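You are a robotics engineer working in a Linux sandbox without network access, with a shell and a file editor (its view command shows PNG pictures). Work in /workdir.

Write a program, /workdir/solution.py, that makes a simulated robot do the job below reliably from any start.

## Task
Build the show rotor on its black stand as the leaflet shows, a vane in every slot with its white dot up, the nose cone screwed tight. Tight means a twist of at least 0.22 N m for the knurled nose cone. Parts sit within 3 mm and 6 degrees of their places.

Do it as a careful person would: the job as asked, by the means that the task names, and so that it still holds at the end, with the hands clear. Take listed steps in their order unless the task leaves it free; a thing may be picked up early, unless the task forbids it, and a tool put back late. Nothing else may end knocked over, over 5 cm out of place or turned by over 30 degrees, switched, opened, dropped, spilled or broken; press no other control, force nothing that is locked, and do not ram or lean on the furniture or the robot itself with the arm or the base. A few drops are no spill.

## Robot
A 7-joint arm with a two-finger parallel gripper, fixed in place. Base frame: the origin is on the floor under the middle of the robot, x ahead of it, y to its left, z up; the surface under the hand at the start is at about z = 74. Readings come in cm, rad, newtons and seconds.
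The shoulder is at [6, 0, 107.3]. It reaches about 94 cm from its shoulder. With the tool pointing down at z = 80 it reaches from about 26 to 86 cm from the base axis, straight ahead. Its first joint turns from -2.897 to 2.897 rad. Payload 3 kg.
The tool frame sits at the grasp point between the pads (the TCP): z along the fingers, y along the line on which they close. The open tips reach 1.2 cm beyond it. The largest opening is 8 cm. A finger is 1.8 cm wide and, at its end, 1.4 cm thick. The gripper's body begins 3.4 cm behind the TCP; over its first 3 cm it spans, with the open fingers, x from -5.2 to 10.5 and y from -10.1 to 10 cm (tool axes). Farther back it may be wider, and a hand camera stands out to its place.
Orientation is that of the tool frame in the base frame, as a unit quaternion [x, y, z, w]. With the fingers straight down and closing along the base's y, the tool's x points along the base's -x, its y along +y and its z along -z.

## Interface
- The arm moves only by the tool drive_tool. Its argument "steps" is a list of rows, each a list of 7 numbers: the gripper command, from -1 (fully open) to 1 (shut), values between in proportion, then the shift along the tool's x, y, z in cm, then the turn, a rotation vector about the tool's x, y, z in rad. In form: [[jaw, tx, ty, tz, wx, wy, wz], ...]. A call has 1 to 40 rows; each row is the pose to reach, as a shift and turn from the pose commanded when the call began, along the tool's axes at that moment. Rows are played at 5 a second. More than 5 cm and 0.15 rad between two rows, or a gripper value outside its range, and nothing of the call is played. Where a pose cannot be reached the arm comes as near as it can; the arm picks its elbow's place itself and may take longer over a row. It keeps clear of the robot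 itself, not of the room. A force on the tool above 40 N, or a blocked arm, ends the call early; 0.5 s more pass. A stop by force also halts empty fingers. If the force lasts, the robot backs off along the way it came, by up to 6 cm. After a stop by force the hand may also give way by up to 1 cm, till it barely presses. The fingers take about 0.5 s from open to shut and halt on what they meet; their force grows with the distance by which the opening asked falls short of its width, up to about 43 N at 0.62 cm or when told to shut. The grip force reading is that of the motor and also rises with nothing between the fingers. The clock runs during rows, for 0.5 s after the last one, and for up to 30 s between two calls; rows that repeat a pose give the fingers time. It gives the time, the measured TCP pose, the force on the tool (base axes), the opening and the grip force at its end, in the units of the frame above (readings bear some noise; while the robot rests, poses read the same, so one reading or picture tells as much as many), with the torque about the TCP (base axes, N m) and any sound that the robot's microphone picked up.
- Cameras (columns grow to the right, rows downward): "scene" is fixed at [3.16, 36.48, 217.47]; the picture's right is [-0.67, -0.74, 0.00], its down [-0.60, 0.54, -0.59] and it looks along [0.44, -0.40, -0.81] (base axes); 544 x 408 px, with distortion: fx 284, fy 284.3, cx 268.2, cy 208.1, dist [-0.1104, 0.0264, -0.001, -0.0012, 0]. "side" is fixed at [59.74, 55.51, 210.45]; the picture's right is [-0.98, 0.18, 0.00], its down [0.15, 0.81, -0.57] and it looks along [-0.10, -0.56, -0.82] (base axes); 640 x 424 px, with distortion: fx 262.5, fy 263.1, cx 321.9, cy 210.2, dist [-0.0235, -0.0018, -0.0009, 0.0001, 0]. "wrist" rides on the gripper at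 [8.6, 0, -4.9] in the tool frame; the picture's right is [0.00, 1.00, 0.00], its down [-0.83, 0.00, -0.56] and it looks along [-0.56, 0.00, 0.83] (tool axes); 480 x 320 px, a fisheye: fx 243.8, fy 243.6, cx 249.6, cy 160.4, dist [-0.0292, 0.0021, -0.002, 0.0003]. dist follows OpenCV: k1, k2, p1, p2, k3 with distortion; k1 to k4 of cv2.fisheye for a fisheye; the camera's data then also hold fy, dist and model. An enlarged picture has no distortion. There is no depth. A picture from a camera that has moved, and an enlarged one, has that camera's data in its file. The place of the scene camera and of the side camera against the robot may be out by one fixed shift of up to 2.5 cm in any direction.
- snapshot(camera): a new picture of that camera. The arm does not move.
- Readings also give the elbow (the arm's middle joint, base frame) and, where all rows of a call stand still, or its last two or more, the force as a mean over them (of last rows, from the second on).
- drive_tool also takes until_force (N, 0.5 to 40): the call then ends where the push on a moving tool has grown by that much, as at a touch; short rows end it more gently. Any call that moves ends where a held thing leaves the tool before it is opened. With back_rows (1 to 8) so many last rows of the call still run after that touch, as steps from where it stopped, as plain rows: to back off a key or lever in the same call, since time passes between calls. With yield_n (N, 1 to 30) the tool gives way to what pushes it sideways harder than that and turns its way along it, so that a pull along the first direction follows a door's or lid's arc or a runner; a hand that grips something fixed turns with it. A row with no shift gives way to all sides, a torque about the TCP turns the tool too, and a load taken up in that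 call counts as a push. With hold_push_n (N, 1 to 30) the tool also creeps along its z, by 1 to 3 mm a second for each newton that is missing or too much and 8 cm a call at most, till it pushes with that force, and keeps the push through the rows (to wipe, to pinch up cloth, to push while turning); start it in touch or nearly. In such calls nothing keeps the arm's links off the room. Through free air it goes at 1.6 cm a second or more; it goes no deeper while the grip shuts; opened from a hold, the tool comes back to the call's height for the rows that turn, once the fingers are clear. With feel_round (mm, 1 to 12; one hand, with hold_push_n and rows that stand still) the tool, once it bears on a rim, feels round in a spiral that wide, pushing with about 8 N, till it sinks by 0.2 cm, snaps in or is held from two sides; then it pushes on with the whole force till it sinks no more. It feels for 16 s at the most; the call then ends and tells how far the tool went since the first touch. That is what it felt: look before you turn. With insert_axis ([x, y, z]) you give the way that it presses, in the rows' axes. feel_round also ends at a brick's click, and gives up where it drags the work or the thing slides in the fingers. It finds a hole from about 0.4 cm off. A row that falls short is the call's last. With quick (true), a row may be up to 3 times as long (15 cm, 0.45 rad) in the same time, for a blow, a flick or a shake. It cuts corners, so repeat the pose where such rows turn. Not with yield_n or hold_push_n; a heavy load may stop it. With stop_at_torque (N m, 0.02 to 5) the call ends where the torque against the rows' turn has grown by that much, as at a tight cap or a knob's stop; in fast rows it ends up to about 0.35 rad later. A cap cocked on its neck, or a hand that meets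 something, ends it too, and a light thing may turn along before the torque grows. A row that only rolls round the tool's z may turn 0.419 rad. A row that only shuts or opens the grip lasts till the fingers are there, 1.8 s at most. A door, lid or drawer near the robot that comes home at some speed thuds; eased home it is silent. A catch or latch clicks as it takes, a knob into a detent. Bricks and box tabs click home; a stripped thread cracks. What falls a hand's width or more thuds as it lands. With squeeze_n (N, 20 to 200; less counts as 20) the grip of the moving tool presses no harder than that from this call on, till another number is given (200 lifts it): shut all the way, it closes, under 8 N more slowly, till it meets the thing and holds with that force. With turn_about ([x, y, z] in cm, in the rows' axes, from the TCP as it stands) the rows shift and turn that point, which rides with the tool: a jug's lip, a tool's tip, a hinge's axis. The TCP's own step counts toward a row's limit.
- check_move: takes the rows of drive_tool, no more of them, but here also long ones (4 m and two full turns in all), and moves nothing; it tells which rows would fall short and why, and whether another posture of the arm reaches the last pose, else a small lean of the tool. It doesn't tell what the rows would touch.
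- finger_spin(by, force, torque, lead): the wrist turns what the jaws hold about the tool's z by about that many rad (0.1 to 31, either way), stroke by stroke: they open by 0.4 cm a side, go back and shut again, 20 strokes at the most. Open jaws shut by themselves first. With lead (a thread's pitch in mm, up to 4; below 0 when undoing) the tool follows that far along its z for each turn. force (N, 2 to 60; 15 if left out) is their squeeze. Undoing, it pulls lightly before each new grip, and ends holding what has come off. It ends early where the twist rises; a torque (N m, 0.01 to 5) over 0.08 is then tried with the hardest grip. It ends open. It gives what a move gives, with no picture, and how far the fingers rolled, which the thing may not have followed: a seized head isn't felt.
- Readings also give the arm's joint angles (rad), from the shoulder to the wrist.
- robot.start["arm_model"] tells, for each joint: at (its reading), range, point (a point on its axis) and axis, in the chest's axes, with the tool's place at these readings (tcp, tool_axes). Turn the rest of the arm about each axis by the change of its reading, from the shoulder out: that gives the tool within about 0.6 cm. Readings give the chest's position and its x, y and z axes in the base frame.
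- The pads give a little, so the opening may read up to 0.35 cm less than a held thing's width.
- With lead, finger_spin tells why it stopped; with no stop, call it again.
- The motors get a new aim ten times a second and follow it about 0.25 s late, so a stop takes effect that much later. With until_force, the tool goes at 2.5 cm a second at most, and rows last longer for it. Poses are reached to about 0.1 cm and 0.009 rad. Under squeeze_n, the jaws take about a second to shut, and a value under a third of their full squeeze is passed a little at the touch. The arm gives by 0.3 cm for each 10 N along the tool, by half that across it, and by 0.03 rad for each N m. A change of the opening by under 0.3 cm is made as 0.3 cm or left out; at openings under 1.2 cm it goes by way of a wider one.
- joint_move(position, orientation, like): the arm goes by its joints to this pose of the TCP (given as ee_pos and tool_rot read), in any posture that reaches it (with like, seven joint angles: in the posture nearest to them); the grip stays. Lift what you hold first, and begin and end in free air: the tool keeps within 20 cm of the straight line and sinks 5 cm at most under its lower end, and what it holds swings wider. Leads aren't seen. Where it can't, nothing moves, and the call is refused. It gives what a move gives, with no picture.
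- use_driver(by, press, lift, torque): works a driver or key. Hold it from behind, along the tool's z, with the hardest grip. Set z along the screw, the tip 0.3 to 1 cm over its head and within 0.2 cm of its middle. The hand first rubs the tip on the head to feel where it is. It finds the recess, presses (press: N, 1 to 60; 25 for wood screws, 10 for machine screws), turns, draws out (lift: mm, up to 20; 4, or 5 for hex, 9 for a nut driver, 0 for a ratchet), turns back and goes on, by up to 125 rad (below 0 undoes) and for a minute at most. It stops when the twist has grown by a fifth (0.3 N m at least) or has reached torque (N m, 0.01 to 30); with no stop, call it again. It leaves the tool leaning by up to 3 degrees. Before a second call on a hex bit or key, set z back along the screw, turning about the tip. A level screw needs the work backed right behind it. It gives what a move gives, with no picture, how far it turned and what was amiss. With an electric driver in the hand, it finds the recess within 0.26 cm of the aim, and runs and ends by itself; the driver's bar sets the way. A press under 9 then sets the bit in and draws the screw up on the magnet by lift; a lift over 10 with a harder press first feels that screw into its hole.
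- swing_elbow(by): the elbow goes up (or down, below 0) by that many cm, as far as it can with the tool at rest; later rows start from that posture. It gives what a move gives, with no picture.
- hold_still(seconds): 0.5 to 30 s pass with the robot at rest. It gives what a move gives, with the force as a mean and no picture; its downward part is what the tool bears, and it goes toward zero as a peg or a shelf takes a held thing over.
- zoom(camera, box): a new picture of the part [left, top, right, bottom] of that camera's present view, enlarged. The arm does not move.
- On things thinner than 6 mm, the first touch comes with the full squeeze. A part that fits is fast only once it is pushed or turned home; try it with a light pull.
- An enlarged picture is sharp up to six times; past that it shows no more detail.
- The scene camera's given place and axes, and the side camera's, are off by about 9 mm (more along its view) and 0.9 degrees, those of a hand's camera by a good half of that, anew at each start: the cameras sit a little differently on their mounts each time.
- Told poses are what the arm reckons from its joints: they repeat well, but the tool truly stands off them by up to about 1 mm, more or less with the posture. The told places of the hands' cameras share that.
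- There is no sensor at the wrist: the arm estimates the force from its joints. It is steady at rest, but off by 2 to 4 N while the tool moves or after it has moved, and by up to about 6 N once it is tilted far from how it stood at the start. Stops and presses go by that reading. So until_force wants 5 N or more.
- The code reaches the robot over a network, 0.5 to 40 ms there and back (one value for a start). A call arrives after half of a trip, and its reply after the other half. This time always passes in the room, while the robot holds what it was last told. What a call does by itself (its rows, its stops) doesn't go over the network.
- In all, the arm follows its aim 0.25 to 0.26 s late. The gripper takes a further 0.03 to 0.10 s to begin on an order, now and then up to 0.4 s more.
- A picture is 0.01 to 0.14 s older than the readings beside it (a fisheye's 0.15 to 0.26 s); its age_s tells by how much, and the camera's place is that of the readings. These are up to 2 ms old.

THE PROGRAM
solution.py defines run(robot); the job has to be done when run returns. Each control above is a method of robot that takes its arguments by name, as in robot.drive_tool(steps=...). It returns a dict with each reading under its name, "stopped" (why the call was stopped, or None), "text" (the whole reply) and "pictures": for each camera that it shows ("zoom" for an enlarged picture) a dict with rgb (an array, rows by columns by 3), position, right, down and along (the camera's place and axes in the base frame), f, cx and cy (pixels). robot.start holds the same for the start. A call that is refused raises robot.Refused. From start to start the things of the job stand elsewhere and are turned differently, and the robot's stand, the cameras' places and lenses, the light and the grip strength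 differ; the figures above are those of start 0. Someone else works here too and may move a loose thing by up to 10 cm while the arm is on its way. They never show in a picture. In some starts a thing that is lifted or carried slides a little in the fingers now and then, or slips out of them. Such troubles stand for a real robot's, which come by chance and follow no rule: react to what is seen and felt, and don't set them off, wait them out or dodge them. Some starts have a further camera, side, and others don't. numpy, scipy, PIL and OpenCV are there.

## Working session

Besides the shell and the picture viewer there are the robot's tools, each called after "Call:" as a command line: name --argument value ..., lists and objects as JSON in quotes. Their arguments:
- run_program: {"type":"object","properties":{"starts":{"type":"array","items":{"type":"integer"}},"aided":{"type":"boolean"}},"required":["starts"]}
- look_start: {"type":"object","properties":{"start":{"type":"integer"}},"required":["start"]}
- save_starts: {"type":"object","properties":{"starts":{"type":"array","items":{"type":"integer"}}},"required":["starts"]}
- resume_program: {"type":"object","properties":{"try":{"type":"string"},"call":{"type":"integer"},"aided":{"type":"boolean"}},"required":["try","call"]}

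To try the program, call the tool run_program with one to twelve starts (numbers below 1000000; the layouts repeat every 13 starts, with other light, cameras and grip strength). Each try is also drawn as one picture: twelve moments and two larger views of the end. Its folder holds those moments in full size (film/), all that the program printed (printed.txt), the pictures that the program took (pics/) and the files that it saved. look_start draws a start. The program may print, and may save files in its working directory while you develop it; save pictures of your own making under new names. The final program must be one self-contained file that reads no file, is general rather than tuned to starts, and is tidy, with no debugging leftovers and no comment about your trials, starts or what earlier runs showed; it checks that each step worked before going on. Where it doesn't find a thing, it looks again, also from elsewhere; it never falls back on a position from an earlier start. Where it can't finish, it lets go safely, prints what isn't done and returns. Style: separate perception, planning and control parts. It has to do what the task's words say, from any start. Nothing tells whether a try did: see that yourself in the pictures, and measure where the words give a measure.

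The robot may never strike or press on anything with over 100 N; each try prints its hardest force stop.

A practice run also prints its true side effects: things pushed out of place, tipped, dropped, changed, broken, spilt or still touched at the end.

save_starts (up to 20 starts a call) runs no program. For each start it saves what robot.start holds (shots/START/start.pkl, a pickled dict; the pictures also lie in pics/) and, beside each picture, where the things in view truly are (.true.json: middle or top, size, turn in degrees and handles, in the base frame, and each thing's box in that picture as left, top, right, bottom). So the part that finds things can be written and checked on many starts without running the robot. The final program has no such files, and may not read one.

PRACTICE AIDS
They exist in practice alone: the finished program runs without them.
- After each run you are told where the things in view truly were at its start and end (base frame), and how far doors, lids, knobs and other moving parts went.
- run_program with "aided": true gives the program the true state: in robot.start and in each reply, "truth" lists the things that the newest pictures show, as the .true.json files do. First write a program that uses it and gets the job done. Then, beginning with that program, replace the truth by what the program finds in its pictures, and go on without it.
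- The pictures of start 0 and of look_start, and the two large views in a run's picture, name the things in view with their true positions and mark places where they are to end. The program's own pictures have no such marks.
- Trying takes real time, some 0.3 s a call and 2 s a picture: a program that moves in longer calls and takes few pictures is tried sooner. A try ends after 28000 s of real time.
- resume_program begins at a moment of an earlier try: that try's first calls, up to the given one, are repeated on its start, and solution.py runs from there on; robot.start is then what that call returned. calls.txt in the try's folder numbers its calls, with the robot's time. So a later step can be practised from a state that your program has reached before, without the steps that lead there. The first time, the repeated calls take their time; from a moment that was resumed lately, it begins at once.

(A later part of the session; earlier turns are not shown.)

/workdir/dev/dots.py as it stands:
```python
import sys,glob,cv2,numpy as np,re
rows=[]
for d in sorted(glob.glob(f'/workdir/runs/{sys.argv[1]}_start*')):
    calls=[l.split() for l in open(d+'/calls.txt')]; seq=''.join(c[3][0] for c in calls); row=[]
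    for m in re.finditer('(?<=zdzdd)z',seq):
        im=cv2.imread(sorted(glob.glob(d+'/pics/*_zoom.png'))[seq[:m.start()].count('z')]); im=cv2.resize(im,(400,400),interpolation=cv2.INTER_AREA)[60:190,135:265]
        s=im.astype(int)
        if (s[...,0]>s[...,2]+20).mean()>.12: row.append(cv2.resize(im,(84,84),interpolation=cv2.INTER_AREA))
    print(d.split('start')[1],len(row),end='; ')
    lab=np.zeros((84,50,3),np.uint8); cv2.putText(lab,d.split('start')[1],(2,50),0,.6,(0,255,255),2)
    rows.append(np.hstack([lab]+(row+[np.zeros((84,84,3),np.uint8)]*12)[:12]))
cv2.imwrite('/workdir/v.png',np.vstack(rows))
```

Call:
run_program --starts '[78,79,80,81,82,83,84,85,86,87,88,89]'

```text
start 78: the program ran to its end; ended at 736 s after 417 calls; force stops 0; side effects: none; picture: runs/052_start78/film.png
truly, at the start (base frame, cm): slotted rotor disc middle [52.8, 42.8, 76.1], turned 79.0 degrees; locking plate middle [46.1, 1.4, 75.0], turned 176.0 degrees; rotor vane middle [55.4, 51.0, 75.2], turned -1.0 degrees; rotor vane middle [76.4, 50.8, 75.2], turned -6.0 degrees; rotor vane middle [62.2, 22.0, 75.2], turned 161.0 degrees; rotor vane middle [59.0, 31.3, 75.2], turned -36.0 degrees; rotor vane middle [34.6, 23.0, 75.2], turned 130.0 degrees; rotor vane middle [54.0, 24.2, 75.2], turned -154.0 degrees; rotor vane middle [64.8, 10.5, 75.2], turned -146.0 degrees; rotor vane middle [58.3, -12.2, 75.2], turned -147.0 degrees; rotor vane middle [56.4, -4.0, 75.2], turned -26.0 degrees; rotor vane middle [45.0, 12.2, 75.2], turned 133.0 degrees; knurled nose cone middle [87.6, -8.5, 76.1], turned 45.0 degrees; vane holder middle [67.4, 36.0, 74.7], turned -90.0 degrees
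truly, at the end (base frame, cm): slotted rotor disc middle [57.5, 16.0, 81.1], turned 91.0 degrees; locking plate middle [57.5, 16.1, 82.8], turned 144.0 degrees; rotor vane middle [63.7, 18.1, 80.5], turned 18.0 degrees; rotor vane middle [61.3, 21.4, 80.5], turned 54.0 degrees; rotor vane middle [53.7, 10.7, 80.5], turned -126.0 degrees; rotor vane middle [53.6, 21.3, 80.5], turned 126.0 degrees; rotor vane middle [57.6, 9.5, 80.5], turned -90.0 degrees; rotor vane middle [61.4, 10.8, 80.5], turned -54.0 degrees; rotor vane middle [51.2, 18.0, 80.5], turned 163.0 degrees; rotor vane middle [63.8, 14.1, 80.5], turned -17.0 degrees; rotor vane middle [51.3, 13.9, 80.5], turned -162.0 degrees; rotor vane middle [57.4, 22.6, 80.5], turned 91.0 degrees; knurled nose cone middle [57.5, 16.0, 85.9], turned 46.0 degrees; show rotor leaflet middle [85.5, 20.5, 87.3], turned -91.0 degrees; vane holder middle [67.4, 36.0, 74.7], turned -90.0 degrees; vane holder middle [67.4, -4.0, 74.7], turned -90.0 degrees
The rotor is built and its nose cone is tight.

start 79: the program ran to its end; ended at 881 s after 405 calls; force stops 0; side effects: none; picture: runs/052_start79/film.png
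truly, at the start (base frame, cm): slotted rotor disc middle [24.7, 50.1, 76.1], turned -26.0 degrees; locking plate middle [45.9, 32.2, 75.0], turned -12.0 degrees; rotor vane middle [39.2, 55.2, 75.2], turned 27.0 degrees; rotor vane middle [38.9, 41.5, 75.2], turned 67.0 degrees; rotor vane middle [56.7, 62.1, 75.2], turned 50.0 degrees; rotor vane middle [27.4, 62.9, 75.2], turned -124.0 degrees; rotor vane middle [31.0, 79.1, 75.2], turned -60.0 degrees; rotor vane middle [66.3, 43.9, 75.4], turned -47.0 degrees; rotor vane middle [63.3, 15.1, 75.2], turned 166.0 degrees; rotor vane middle [84.0, 21.8, 75.2], turned -105.0 degrees; rotor vane middle [53.1, 54.7, 75.2], turned 99.0 degrees; rotor vane middle [56.9, 26.5, 75.2], turned 48.0 degrees; knurled nose cone middle [52.1, 19.5, 76.1], turned -31.0 degrees; vane holder middle [69.3, 33.9, 74.7], turned -76.0 degrees
truly, at the end (base frame, cm): slotted rotor disc middle [50.5, 44.9, 81.1], turned -49.0 degrees; locking plate middle [50.5, 44.9, 82.8], turned -53.0 degrees; rotor vane middle [44.1, 46.4, 80.5], turned 167.0 degrees; rotor vane middle [46.2, 49.9, 80.5], turned 131.0 degrees; rotor vane middle [47.2, 39.3, 80.5], turned -121.0 degrees; rotor vane middle [56.9, 43.4, 80.5], turned -13.0 degrees; rotor vane middle [53.9, 50.5, 80.5], turned 59.0 degrees; rotor vane middle [44.5, 42.3, 80.5], turned -157.0 degrees; rotor vane middle [56.6, 47.5, 80.5], turned 23.0 degrees; rotor vane middle [50.0, 51.5, 80.5], turned 95.0 degrees; rotor vane middle [54.9, 40.0, 80.5], turned -49.0 degrees; rotor vane middle [51.1, 38.4, 80.5], turned -85.0 degrees; knurled nose cone middle [50.5, 44.9, 85.9], turned -150.0 degrees; vane holder middle [69.3, 33.9, 74.7], turned -76.0 degrees; vane holder middle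 [43.4, 66.1, 74.7], turned -45.0 degrees; show rotor leaflet middle [77.9, 64.9, 87.3], turned -45.0 degrees
Setback: the vane is not in the fingers as it should be.
The rotor is built and its nose cone is tight.

start 80: the program ran to its end; ended at 664 s after 399 calls; force stops 0; side effects: none; picture: runs/052_start80/film.png
truly, at the start (base frame, cm): slotted rotor disc middle [49.9, 44.5, 76.1], turned 106.0 degrees; locking plate middle [43.3, 10.9, 75.0], turned -177.0 degrees; rotor vane middle [54.4, 6.7, 75.2], turned -33.0 degrees; rotor vane middle [75.3, 47.5, 75.2], turned -109.0 degrees; rotor vane middle [67.0, 18.6, 75.2], turned 147.0 degrees; rotor vane middle [64.8, 51.4, 74.9], turned 143.0 degrees; rotor vane middle [56.6, 26.2, 75.2], turned -5.0 degrees; rotor vane middle [71.0, 10.0, 75.2], turned -90.0 degrees; rotor vane middle [54.3, -3.7, 75.2], turned 94.0 degrees; rotor vane middle [63.6, -23.9, 75.2], turned 83.0 degrees; rotor vane middle [63.3, -3.6, 75.5], turned 135.0 degrees; rotor vane middle [67.7, -12.5, 75.5], turned 64.0 degrees; knurled nose cone middle [46.7, -14.8, 76.1], turned -124.0 degrees
truly, at the end (base frame, cm): slotted rotor disc middle [57.5, 16.0, 81.1], turned 90.0 degrees; locking plate middle [57.6, 16.0, 82.8], turned 88.0 degrees; rotor vane middle [53.6, 10.8, 80.5], turned -127.0 degrees; rotor vane middle [63.7, 13.9, 80.5], turned -19.0 degrees; rotor vane middle [57.5, 9.5, 80.5], turned -91.0 degrees; rotor vane middle [63.8, 18.0, 80.5], turned 18.0 degrees; rotor vane middle [51.2, 14.1, 80.5], turned -163.0 degrees; rotor vane middle [57.6, 22.6, 80.5], turned 89.0 degrees; rotor vane middle [53.7, 21.4, 80.5], turned 125.0 degrees; rotor vane middle [61.4, 21.3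, 80.5], turned 53.0 degrees; rotor vane middle [51.2, 18.1, 80.5], turned 161.0 degrees; rotor vane middle [61.3, 10.7, 80.5], turned -55.0 degrees; knurled nose cone middle [57.5, 16.0, 85.9], turned 64.0 degrees; show rotor leaflet middle [87.5, 15.4, 87.3], turned -94.0 degrees; vane holder middle [67.6, -4.1, 74.7], turned -89.0 degrees; vane holder middle [64.5, 39.0, 74.7], turned -112.0 degrees
The rotor is built and its nose cone is tight.

start 81: the program ran to its end; ended at 1054 s after 601 calls; force stops 0; side effects: none; picture: runs/052_start81/film.png
truly, at the start (base frame, cm): slotted rotor disc middle [41.6, 30.1, 76.1], turned 66.0 degrees; locking plate middle [48.0, -3.4, 75.0], turned 35.0 degrees; rotor vane middle [78.4, 49.5, 75.2], turned -74.0 degrees; rotor vane middle [66.5, 30.6, 75.6], turned 132.0 degrees; rotor vane middle [66.9, 36.0, 75.6], turned 180.0 degrees; rotor vane middle [57.6, 27.4, 75.2], turned 155.0 degrees; rotor vane middle [57.9, 44.5, 75.2], turned -52.0 degrees; rotor vane middle [67.7, 5.1, 75.2], turned 157.0 degrees; rotor vane middle [58.1, -10.8, 75.2], turned 87.0 degrees; rotor vane middle [68.1, 16.9, 75.2], turned -55.0 degrees; rotor vane middle [81.0, -10.3, 75.2], turned -9.0 degrees; rotor vane middle [49.2, -15.1, 75.2], turned -1.0 degrees; knurled nose cone middle [69.5, -22.5, 76.1], turned 17.0 degrees; vane holder middle [67.5, -5.9, 74.7], turned -90.0 degrees
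truly, at the end (base frame, cm): slotted rotor disc middle [57.5, 16.0, 81.1], turned 92.0 degrees; locking plate middle [57.5, 16.0, 82.8], turned 94.0 degrees; rotor vane middle [61.2, 21.5, 80.5], turned 56.0 degrees; rotor vane middle [53.5, 21.2, 80.5], turned 128.0 degrees; rotor vane middle [53.8, 10.6, 80.5], turned -124.0 degrees; rotor vane middle [57.3, 22.6, 80.5], turned 92.0 degrees; rotor vane middle [61.5, 10.8, 80.5], turned -52.0 degrees; rotor vane middle [51.3, 13.8, 80.5], turned -160.0 degrees; rotor vane middle [57.7, 9.5, 80.5], turned -88.0 degrees; rotor vane middle [51.2, 17.9, 80.5], turned 164.0 degrees; rotor vane middle [63.7, 18.3, 80.5], turned 20.0 degrees; rotor vane middle [63.8, 14.2, 80.5], turned -16.0 degrees; knurled nose cone middle [57.5, 16.0, 85.9], turned -173.0 degrees; show rotor leaflet middle [85.7, 15.6, 87.3], turned -96.0 degrees; vane holder middle [67.5, -5.9, 74.7], turned -90.0 degrees; vane holder middle [67.4, 38.2, 74.7], turned -83.0 degrees
Setback: the arm did not arrive (the held thing left the tool).
Setback: the arm did not arrive (stopped in row 5: the held thing left the tool).
Setback: the nose cone has turned in the fingers.
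Setback: the arm did not arrive (stopped in row 5: the held thing left the tool).
The rotor is built and its nose cone is tight.

start 82: the program ran to its end; ended at 910 s after 498 calls; force stops 0; side effects: none; picture: runs/052_start82/film.png
truly, at the start (base frame, cm): slotted rotor disc middle [49.8, 55.3, 76.1], turned 172.0 degrees; locking plate middle [55.8, 35.1, 75.0], turned -88.0 degrees; rotor vane middle [74.4, 39.2, 75.2], turned 80.0 degrees; rotor vane middle [74.7, 25.6, 75.2], turned -112.0 degrees; rotor vane middle [75.5, 55.9, 75.2], turned 66.0 degrees; rotor vane middle [65.2, 36.8, 75.6], turned -52.0 degrees; rotor vane middle [63.4, 24.6, 75.2], turned 129.0 degrees; rotor vane middle [73.6, 1.4, 75.2], turned -137.0 degrees; rotor vane middle [66.5, -15.4, 75.2], turned -101.0 degrees; rotor vane middle [55.2, 0.7, 75.2], turned -57.0 degrees; rotor vane middle [60.9, -4.9, 75.4], turned 100.0 degrees; rotor vane middle [75.1, 10.9, 75.2], turned -87.0 degrees; knurled nose cone middle [47.5, 22.1, 76.1], turned -129.0 degrees
truly, at the end (base frame, cm): slotted rotor disc middle [57.5, 21.0, 81.1], turned 89.0 degrees; locking plate middle [57.6, 21.0, 82.8], turned 88.0 degrees; rotor vane middle [61.4, 26.2, 80.5], turned 53.0 degrees; rotor vane middle [57.4, 14.4, 80.5], turned -91.0 degrees; rotor vane middle [53.6, 15.7, 80.5], turned -127.0 degrees; rotor vane middle [63.8, 22.9, 80.5], turned 17.0 degrees; rotor vane middle [53.7, 26.3, 80.5], turned 125.0 degrees; rotor vane middle [57.6, 27.6, 80.5], turned 89.0 degrees; rotor vane middle [51.2, 19.0, 80.5], turned -163.0 degrees; rotor vane middle [63.7, 18.9, 80.5], turned -19.0 degrees; rotor vane middle [51.3, 23.1, 80.5], turned 161.0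 degrees; rotor vane middle [61.3, 15.6, 80.5], turned -55.0 degrees; knurled nose cone middle [57.5, 21.0, 85.9], turned 11.0 degrees; vane holder middle [65.9, 2.4, 74.7], turned -92.0 degrees; vane holder middle [66.1, 41.4, 74.7], turned -90.0 degrees; show rotor leaflet middle [88.5, 22.3, 87.3], turned -91.0 degrees
Setback: the arm did not arrive (stopped in row 5: the held thing left the tool).
Setback: the arm did not arrive (the held thing left the tool).
The rotor is built and its nose cone is tight.

start 83: the program ran to its end; ended at 582 s after 332 calls; force stops 0; side effects: none; picture: runs/052_start83/film.png
truly, at the start (base frame, cm): slotted rotor disc middle [35.7, 22.9, 76.1], turned -97.0 degrees; locking plate middle [48.1, -1.0, 75.0], turned 118.0 degrees; rotor vane middle [72.1, 24.9, 75.2], turned 12.0 degrees; rotor vane middle [58.1, 50.4, 75.2], turned 0.0 degrees; rotor vane middle [73.8, 10.7, 75.2], turned 99.0 degrees; rotor vane middle [44.9, 11.4, 75.2], turned -180.0 degrees; rotor vane middle [59.1, 60.8, 75.2], turned 35.0 degrees; rotor vane middle [63.3, -20.8, 75.2], turned -166.0 degrees; rotor vane middle [57.6, -12.4, 75.2], turned 0.0 degrees; rotor vane middle [74.7, -2.6, 75.2], turned -100.0 degrees; rotor vane middle [66.2, 13.7, 75.2], turned -124.0 degrees; rotor vane middle [72.0, -19.6, 75.2], turned -34.0 degrees; knurled nose cone middle [46.1, -11.6, 76.1], turned -172.0 degrees; vane holder middle [67.4, -4.0, 74.7], turned -90.0 degrees
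truly, at the end (base frame, cm): slotted rotor disc middle [57.5, 16.0, 81.1], turned -89.0 degrees; locking plate middle [57.5, 16.0, 82.8], turned 148.0 degrees; rotor vane middle [53.5, 21.2, 80.5], turned 127.0 degrees; rotor vane middle [61.5, 10.8, 80.5], turned -53.0 degrees; rotor vane middle [51.2, 17.9, 80.5], turned 163.0 degrees; rotor vane middle [57.3, 22.6, 80.5], turned 91.0 degrees; rotor vane middle [61.2, 21.4, 80.5], turned 55.0 degrees; rotor vane middle [63.8, 14.2, 80.5], turned -17.0 degrees; rotor vane middle [57.7, 9.5, 80.5], turned -89.0 degrees; rotor vane middle [53.8, 10.6, 80.5], turned -125.0 degrees; rotor vane middle [51.3, 13.9, 80.5], turned -161.0 degrees; rotor vane middle [63.7, 18.2, 80.5], turned 19.0 degrees; knurled nose cone middle [57.5, 16.0, 85.9], turned 42.0 degrees; vane holder middle [67.4, 36.0, 74.7], turned -90.0 degrees; vane holder middle [67.4, -4.0, 74.7], turned -90.0 degrees; show rotor leaflet middle [90.0, 13.9, 87.3], turned -86.0 degrees
The rotor is built and its nose cone is tight.

start 84: the program ran to its end; ended at 768 s after 376 calls; force stops 0; side effects: none; picture: runs/052_start84/film.png
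truly, at the start (base frame, cm): slotted rotor disc middle [53.2, 42.8, 76.1], turned -134.0 degrees; locking plate middle [46.6, 7.5, 75.0], turned -115.0 degrees; rotor vane middle [67.5, 48.8, 75.2], turned -125.0 degrees; rotor vane middle [81.7, 43.1, 75.2], turned 65.0 degrees; rotor vane middle [67.9, 18.3, 75.2], turned 16.0 degrees; rotor vane middle [53.9, 29.7, 75.2], turned -171.0 degrees; rotor vane middle [66.0, 27.7, 75.6], turned 179.0 degrees; rotor vane middle [46.2, 23.2, 75.2], turned 51.0 degrees; rotor vane middle [33.1, 7.8, 75.2], turned -179.0 degrees; rotor vane middle [55.4, -13.4, 75.2], turned -42.0 degrees; rotor vane middle [44.2, -22.9, 75.2], turned -53.0 degrees; rotor vane middle [68.8, 10.4, 75.2], turned -52.0 degrees; knurled nose cone middle [41.8, -13.0, 76.1], turned -11.0 degrees
truly, at the end (base frame, cm): slotted rotor disc middle [57.5, 16.0, 81.1], turned -88.0 degrees; locking plate middle [57.6, 16.0, 82.8], turned -28.0 degrees; rotor vane middle [63.8, 14.1, 80.5], turned -16.0 degrees; rotor vane middle [63.7, 18.2, 80.5], turned 20.0 degrees; rotor vane middle [53.8, 10.6, 80.5], turned -124.0 degrees; rotor vane middle [51.2, 17.9, 80.5], turned 164.0 degrees; rotor vane middle [51.3, 13.8, 80.5], turned -160.0 degrees; rotor vane middle [53.5, 21.2, 80.5], turned 128.0 degrees; rotor vane middle [57.7, 9.4, 80.5], turned -88.0 degrees; rotor vane middle [61.5, 10.8, 80.5], turned -52.0 degrees; rotor vane middle [61.2, 21.4, 80.5], turned 56.0 degrees; rotor vane middle [57.3, 22.5, 80.5], turned 92.0 degrees; knurled nose cone middle [57.5, 16.0, 85.9], turned -129.0 degrees; show rotor leaflet middle [85.4, 9.5, 87.3], turned -91.0 degrees; vane holder middle [66.6, 35.0, 74.7], turned -91.0 degrees; vane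 holder middle [67.4, -4.0, 74.7], turned -90.0 degrees
The rotor is built and its nose cone is tight.

start 85: the program ran to its end; ended at 616 s after 364 calls; force stops 0; side effects: none; picture: runs/052_start85/film.png
truly, at the start (base frame, cm): slotted rotor disc middle [55.6, -6.4, 76.1], turned -94.0 degrees; locking plate middle [63.6, -59.1, 75.0], turned 3.0 degrees; rotor vane middle [78.3, 16.4, 75.2], turned -161.0 degrees; rotor vane middle [84.5, 8.8, 75.2], turned 93.0 degrees; rotor vane middle [73.4, -21.5, 75.2], turned -33.0 degrees; rotor vane middle [53.2, -17.2, 75.2], turned -57.0 degrees; rotor vane middle [71.9, -6.2, 75.6], turned 180.0 degrees; rotor vane middle [55.1, -29.2, 75.2], turned 15.0 degrees; rotor vane middle [65.8, -35.2, 75.2], turned -85.0 degrees; rotor vane middle [48.4, -38.3, 75.2], turned 134.0 degrees; rotor vane middle [57.3, -36.4, 75.2], turned 71.0 degrees; rotor vane middle [79.0, -34.5, 75.2], turned -81.0 degrees; knurled nose cone middle [48.4, -52.3, 76.1], turned 145.0 degrees
truly, at the end (base frame, cm): slotted rotor disc middle [62.5, -19.0, 81.1], turned -92.0 degrees; locking plate middle [62.5, -19.0, 82.8], turned -132.0 degrees; rotor vane middle [66.5, -13.8, 80.5], turned 52.0 degrees; rotor vane middle [68.8, -17.2, 80.5], turned 16.0 degrees; rotor vane middle [62.7, -12.4, 80.5], turned 88.0 degrees; rotor vane middle [62.3, -25.6, 80.5], turned -92.0 degrees; rotor vane middle [56.3, -16.8, 80.5], turned 160.0 degrees; rotor vane middle [58.8, -13.6, 80.5], turned 124.0 degrees; rotor vane middle [56.2, -20.8, 80.5], turned -164.0 degrees; rotor vane middle [68.6, -21.2, 80.5], turned -20.0 degrees; rotor vane middle [58.4, -24.2, 80.5], turned -128.0 degrees;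 rotor vane middle [66.1, -24.4, 80.5], turned -56.0 degrees; knurled nose cone middle [62.5, -19.0, 85.9], turned 28.0 degrees; vane holder middle [72.4, -39.0, 74.7], turned -90.0 degrees; vane holder middle [72.3, 1.2, 74.7], turned -89.0 degrees; show rotor leaflet middle [93.2, -18.8, 87.3], turned -93.0 degrees
The rotor is built and its nose cone is tight.

start 86: the program ran to its end; ended at 712 s after 403 calls; force stops 0; side effects: none; picture: runs/052_start86/film.png
truly, at the start (base frame, cm): slotted rotor disc middle [79.8, 7.5, 76.1], turned 90.0 degrees; locking plate middle [50.5, -7.0, 75.0], turned 100.0 degrees; rotor vane middle [56.5, 12.6, 75.2], turned -18.0 degrees; rotor vane middle [75.5, 39.5, 75.6], turned 84.0 degrees; rotor vane middle [82.1, 17.6, 75.2], turned -135.0 degrees; rotor vane middle [52.4, 22.7, 75.2], turned 11.0 degrees; rotor vane middle [66.3, 16.5, 75.2], turned -60.0 degrees; rotor vane middle [81.6, -30.4, 75.2], turned 1.0 degrees; rotor vane middle [70.6, -0.8, 75.2], turned 45.0 degrees; rotor vane middle [58.0, -30.4, 75.2], turned 41.0 degrees; rotor vane middle [76.5, -16.8, 75.6], turned 92.0 degrees; rotor vane middle [62.2, -7.9, 75.2], turned 98.0 degrees; knurled nose cone middle [70.3, -16.2, 76.1], turned -143.0 degrees
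truly, at the end (base frame, cm): slotted rotor disc middle [67.5, 6.0, 81.1], turned 90.0 degrees; locking plate middle [67.5, 6.0, 82.8], turned 81.0 degrees; rotor vane middle [67.5, -0.6, 80.5], turned -90.0 degrees; rotor vane middle [73.8, 3.9, 80.5], turned -18.0 degrees; rotor vane middle [63.7, 11.3, 80.5], turned 126.0 degrees; rotor vane middle [61.3, 8.0, 80.5], turned 162.0 degrees; rotor vane middle [71.4, 0.7, 80.5], turned -54.0 degrees; rotor vane middle [71.4, 11.3, 80.5], turned 54.0 degrees; rotor vane middle [61.3, 4.0, 80.5], turned -162.0 degrees; rotor vane middle [73.8, 8.0, 80.5], turned 18.0 degrees; rotor vane middle [63.6, 0.7, 80.5], turned -126.0 degrees; rotor vane middle [67.5, 12.5, 80.5], turned 90.0 degrees; knurled nose cone middle [67.5, 6.0, 85.9], turned 105.0 degrees; vane holder middle [79.8, -14.9, 74.7], turned -92.0 degrees; show rotor leaflet middle [98.4, -1.7, 87.3], turned -92.0 degrees; vane holder middle [75.8, 31.8, 74.7], turned -99.0 degrees
Setback: the vane has turned in the fingers.
Setback: the arm did not arrive (stopped in row 5: the held thing left the tool).
The rotor is built and its nose cone is tight.

start 87: the program ran to its end; ended at 703 s after 378 calls; force stops 0; side effects: none; picture: runs/052_start87/film.png
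truly, at the start (base frame, cm): slotted rotor disc middle [52.0, 22.0, 76.1], turned 12.0 degrees; locking plate middle [62.3, -40.2, 75.0], turned 69.0 degrees; rotor vane middle [82.7, 21.5, 75.2], turned -77.0 degrees; rotor vane middle [63.3, 30.2, 75.2], turned -32.0 degrees; rotor vane middle [68.7, 7.5, 75.2], turned -11.0 degrees; rotor vane middle [61.6, 21.8, 75.2], turned -112.0 degrees; rotor vane middle [57.6, 7.3, 75.2], turned 42.0 degrees; rotor vane middle [60.9, -15.2, 75.2], turned -135.0 degrees; rotor vane middle [57.7, -26.3, 75.2], turned 72.0 degrees; rotor vane middle [44.2, -26.0, 75.2], turned -107.0 degrees; rotor vane middle [69.2, -13.9, 75.4], turned 135.0 degrees; rotor vane middle [73.1, -34.5, 75.2], turned -166.0 degrees; knurled nose cone middle [71.4, -1.6, 76.1], turned -68.0 degrees
truly, at the end (base frame, cm): slotted rotor disc middle [62.5, 1.0, 81.1], turned -90.0 degrees; locking plate middle [62.5, 1.0, 82.8], turned 103.0 degrees; rotor vane middle [58.6, 6.3, 80.5], turned 126.0 degrees; rotor vane middle [56.3, 3.0, 80.5], turned 162.0 degrees; rotor vane middle [66.3, 6.4, 80.5], turned 54.0 degrees; rotor vane middle [68.8, 3.1, 80.5], turned 18.0 degrees; rotor vane middle [68.8, -0.9, 80.5], turned -18.0 degrees; rotor vane middle [66.4, -4.2, 80.5], turned -53.0 degrees; rotor vane middle [62.5, 7.6, 80.5], turned 90.0 degrees; rotor vane middle [56.3, -1.0, 80.5], turned -162.0 degrees; rotor vane middle [62.6, -5.5, 80.5], turned -90.0 degrees; rotor vane middle [58.7, -4.3, 80.5], turned -126.0 degrees; knurled nose cone middle [62.5, 1.0, 85.9], turned 41.0 degrees; vane holder middle [74.1, -17.9, 74.7], turned -100.0 degrees; vane holder middle [72.4, 21.0, 74.7], turned -90.0 degrees; show rotor leaflet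 middle [93.9, -8.3, 87.3], turned -94.0 degrees
The rotor is built and its nose cone is tight.

start 88: the program ran to its end; ended at 1062 s after 614 calls; force stops 0; side effects: none; picture: runs/052_start88/film.png
truly, at the start (base frame, cm): slotted rotor disc middle [35.3, 48.1, 76.1], turned 148.0 degrees; locking plate middle [49.5, 28.7, 75.0], turned -25.0 degrees; rotor vane middle [46.8, 72.0, 74.9], turned 124.0 degrees; rotor vane middle [59.0, 57.7, 75.2], turned 161.0 degrees; rotor vane middle [44.7, 52.2, 75.2], turned -36.0 degrees; rotor vane middle [35.1, 81.7, 75.2], turned 112.0 degrees; rotor vane middle [24.1, 50.1, 75.2], turned -113.0 degrees; rotor vane middle [82.8, 27.4, 75.2], turned -74.0 degrees; rotor vane middle [73.6, 25.7, 75.2], turned -149.0 degrees; rotor vane middle [63.2, 49.9, 75.3], turned 58.0 degrees; rotor vane middle [84.7, 41.3, 75.2], turned 75.0 degrees; rotor vane middle [60.6, 19.4, 75.2], turned -145.0 degrees; knurled nose cone middle [66.7, 29.4, 76.1], turned -99.0 degrees
truly, at the end (base frame, cm): slotted rotor disc middle [50.6, 44.9, 81.1], turned 135.0 degrees; locking plate middle [50.6, 44.9, 82.8], turned -44.0 degrees; rotor vane middle [55.2, 40.3, 80.5], turned -45.0 degrees; rotor vane middle [44.7, 42.0, 80.5], turned -153.0 degrees; rotor vane middle [44.1, 46.0, 80.5], turned 171.0 degrees; rotor vane middle [49.5, 51.4, 80.5], turned 99.0 degrees; rotor vane middle [47.6, 39.1, 80.5], turned -117.0 degrees; rotor vane middle [53.5, 50.8, 80.5], turned 63.0 degrees; rotor vane middle [57.0, 43.9, 80.5], turned -9.0 degrees; rotor vane middle [45.9, 49.6, 80.5], turned 135.0 degrees; rotor vane middle [56.4, 47.9, 80.5], turned 27.0 degrees; rotor vane middle [51.6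, 38.4, 80.5], turned -81.0 degrees; knurled nose cone middle [50.6, 44.9, 85.9], turned 115.0 degrees; vane holder middle [69.4, 39.8, 74.7], turned -47.0 degrees; vane holder middle [43.6, 65.6, 74.7], turned -43.0 degrees; show rotor leaflet middle [71.4, 66.4, 87.3], turned -45.0 degrees
Setback: the arm did not arrive (stopped in row 5: the held thing left the tool).
Setback: the arm did not arrive (the held thing left the tool).
Setback: the arm did not arrive (stopped in row 5: the held thing left the tool).
The rotor is built and its nose cone is tight.

start 89: the program ran to its end; ended at 615 s after 323 calls; force stops 0; side effects: none; picture: runs/052_start89/film.png
truly, at the start (base frame, cm): slotted rotor disc middle [52.7, 44.3, 76.1], turned 176.0 degrees; locking plate middle [43.3, 8.3, 75.0], turned 13.0 degrees; rotor vane middle [69.7, 21.3, 75.2], turned 108.0 degrees; rotor vane middle [76.8, 50.5, 75.2], turned 63.0 degrees; rotor vane middle [65.0, 50.1, 75.2], turned 33.0 degrees; rotor vane middle [51.9, 23.3, 75.2], turned -19.0 degrees; rotor vane middle [50.9, 30.2, 75.2], turned 138.0 degrees; rotor vane middle [57.5, -6.8, 75.2], turned 4.0 degrees; rotor vane middle [49.8, -19.6, 75.2], turned -112.0 degrees; rotor vane middle [70.7, -21.3, 75.2], turned 161.0 degrees; rotor vane middle [44.7, -2.0, 75.2], turned 8.0 degrees; rotor vane middle [79.3, -5.8, 75.2], turned 63.0 degrees; knurled nose cone middle [46.4, -9.6, 76.1], turned -166.0 degrees; vane holder middle [67.4, 36.0, 74.7], turned -90.0 degrees
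truly, at the end (base frame, cm): slotted rotor disc middle [57.5, 16.0, 81.1], turned 88.0 degrees; locking plate middle [57.5, 16.0, 82.8], turned 0.0 degrees; rotor vane middle [57.3, 9.5, 80.5], turned -92.0 degrees; rotor vane middle [53.5, 10.8, 80.5], turned -128.0 degrees; rotor vane middle [53.8, 21.4, 80.5], turned 124.0 degrees; rotor vane middle [63.7, 13.8, 80.5], turned -20.0 degrees; rotor vane middle [61.2, 10.6, 80.5], turned -56.0 degrees; rotor vane middle [61.5, 21.2, 80.5], turned 52.0 degrees; rotor vane middle [51.3, 18.2, 80.5], turned 160.0 degrees; rotor vane middle [51.2, 14.2, 80.5], turned -164.0 degrees; rotor vane middle [63.8, 17.9, 80.5], turned 16.0 degrees; rotor vane middle [57.7, 22.6, 80.5], turned 88.0 degrees; knurled nose cone middle [57.5, 16.0, 85.9], turned 80.0 degrees; vane holder middle [67.4, -4.0, 74.7], turned -90.0 degrees; vane holder middle [67.4, 36.0, 74.7], turned -90.0 degrees; show rotor leaflet middle [88.3, 20.4, 87.3], turned -93.0 degrees
The rotor is built and its nose cone is tight.
```

```bash
cd /workdir; python3 dev/dots.py 052; python3 - <<'EOF'
import glob,cv2,numpy as np
ims=[]
for d in sorted(glob.glob('/workdir/runs/052_start*')):
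    im=cv2.imread(sorted(glob.glob(d+'/film/*.png'))[-1]); im=cv2.resize(im,(400,300),interpolation=cv2.INTER_AREA); cv2.putText(im,d[-2:],(4,22),0,.7,(0,255,255),2); ims.append(im)
cv2.imwrite('/workdir/v2.png',np.vstack([np.hstack(ims[i:i+4]) for i in range(0,12,4)]))
EOF
cmp solution.py runs/052_start78/solution.py && echo same; grep -n -i "open(\|pickle\|truth\|trial\|debug\|start [0-9]\|sleep\|TODO" solution.py; grep -c print solution.py; sed -n 1,25p solution.py; grep -c . runs/052_start*/printed.txt | tr '\n' ' '
```

```text
78 10; 79 10; 80 10; 81 10; 82 10; 83 10; 84 10; 85 10; 86 10; 87 10; 88 10; 89 10; same
1245:        todo, reached = np.arange(len(q)), np.zeros(len(q), bool)
1247:            tool, points, axes = self.forward(q[todo])
1248:            error = difference(goals[todo], tool) / [30, 30, 30, 1, 1, 1]
1253:            q[todo] += step / np.maximum(1, np.abs(step).max(axis=1, keepdims=True) / 0.4)
1255:            reached[todo] = np.abs(error).max(axis=1) < 1e-3
1256:            todo = np.flatnonzero(~reached)
1257:            if not len(todo):
3
"""Builds the show rotor: disc onto the stand, ten vanes into the disc, locking plate, nose cone.

Lengths are in cm, angles in rad, poses are 4 x 4 matrices in the base frame. The parts of this file:
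geometry, part models, perception (hand camera only), planning, control, and the job itself.
"""
from contextlib import suppress
from dataclasses import dataclass
from functools import cache, cached_property, partial

import cv2
import numpy as np
from scipy import fft, ndimage
from scipy.optimize import least_squares
from scipy.spatial import cKDTree
from scipy.spatial.transform import Rotation

# ======================================================================================================
# Geometry
# ======================================================================================================

X, Y, Z = np.eye(3)


def unit(v):
    v = np.asarray(v, float)
runs/052_start78/printed.txt:1 runs/052_start79/printed.txt:2 runs/052_start80/printed.txt:1 runs/052_start81/printed.txt:5 runs/052_start82/printed.txt:3 runs/052_start83/printed.txt:1 runs/052_start84/printed.txt:1 runs/052_start85/printed.txt:1 runs/052_start86/printed.txt:3 runs/052_start87/printed.txt:1 runs/052_start88/printed.txt:4 runs/052_start89/printed.txt:1 
```

View /workdir/v.png

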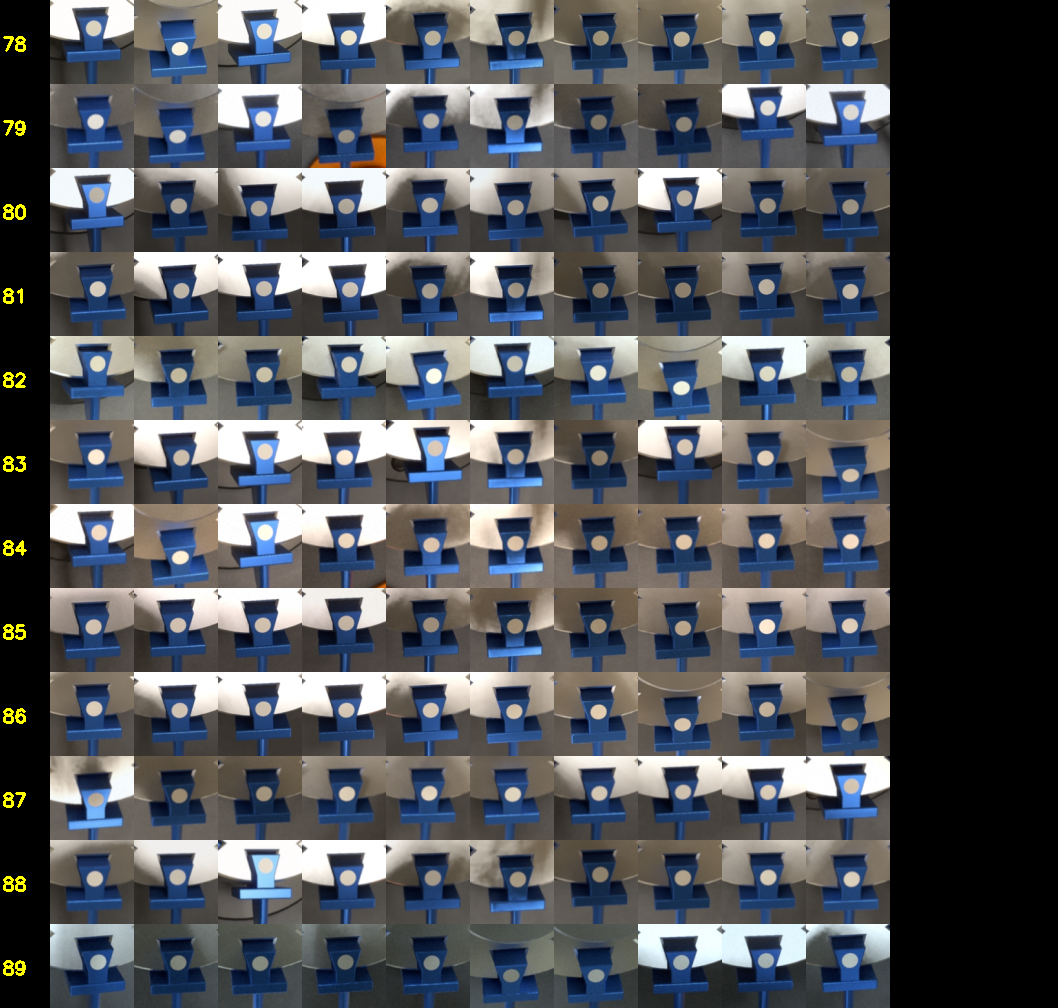

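View /workdir/v2.png

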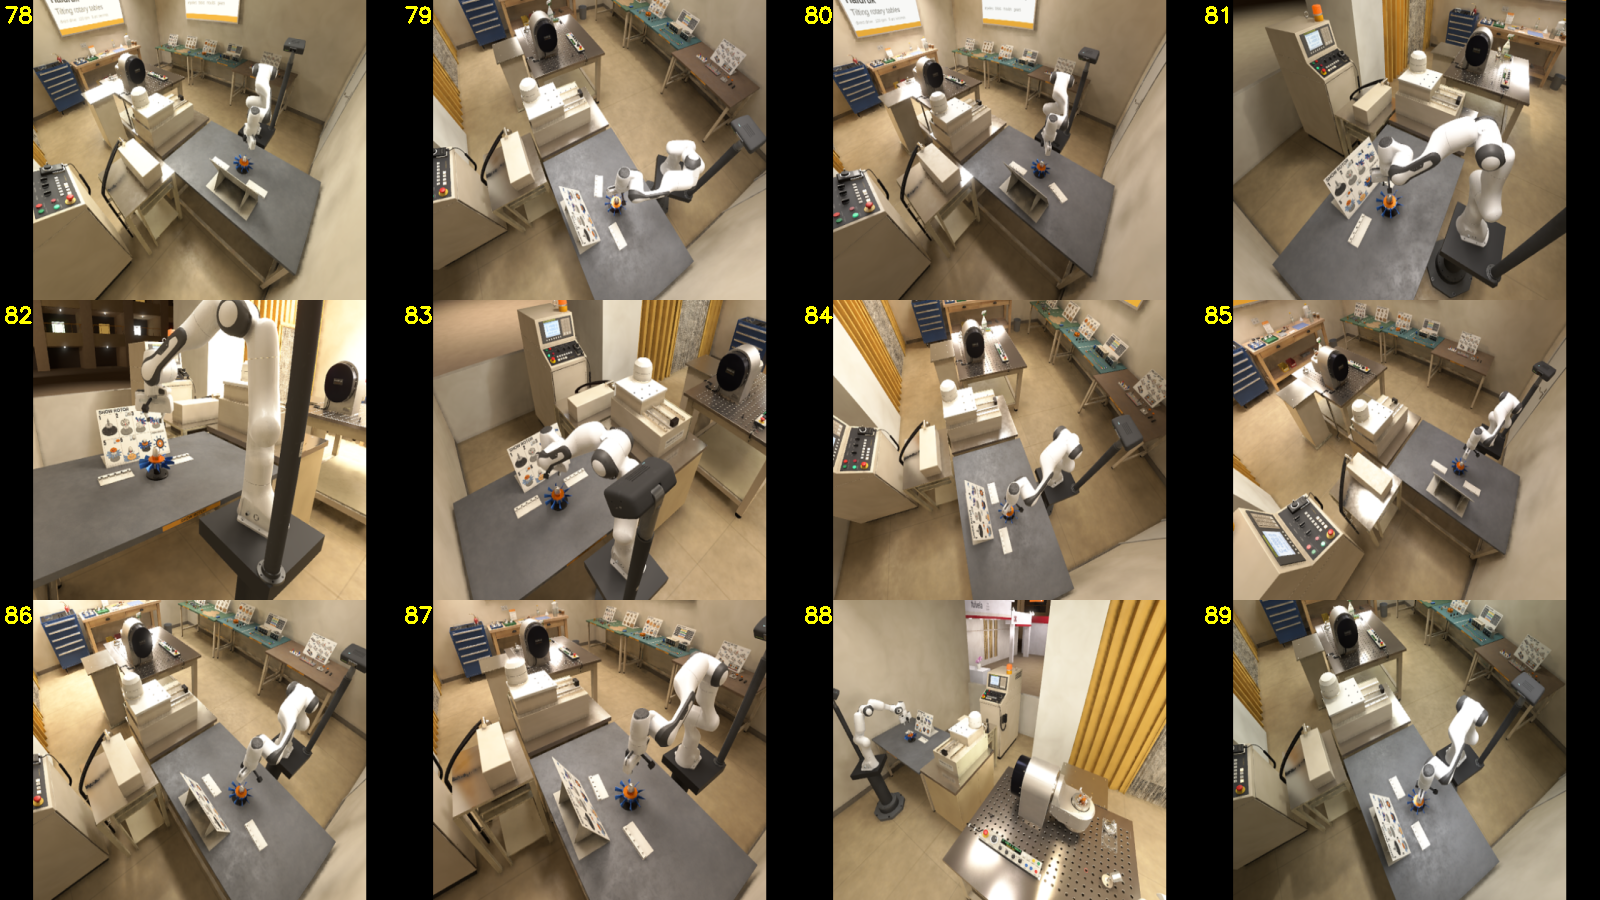

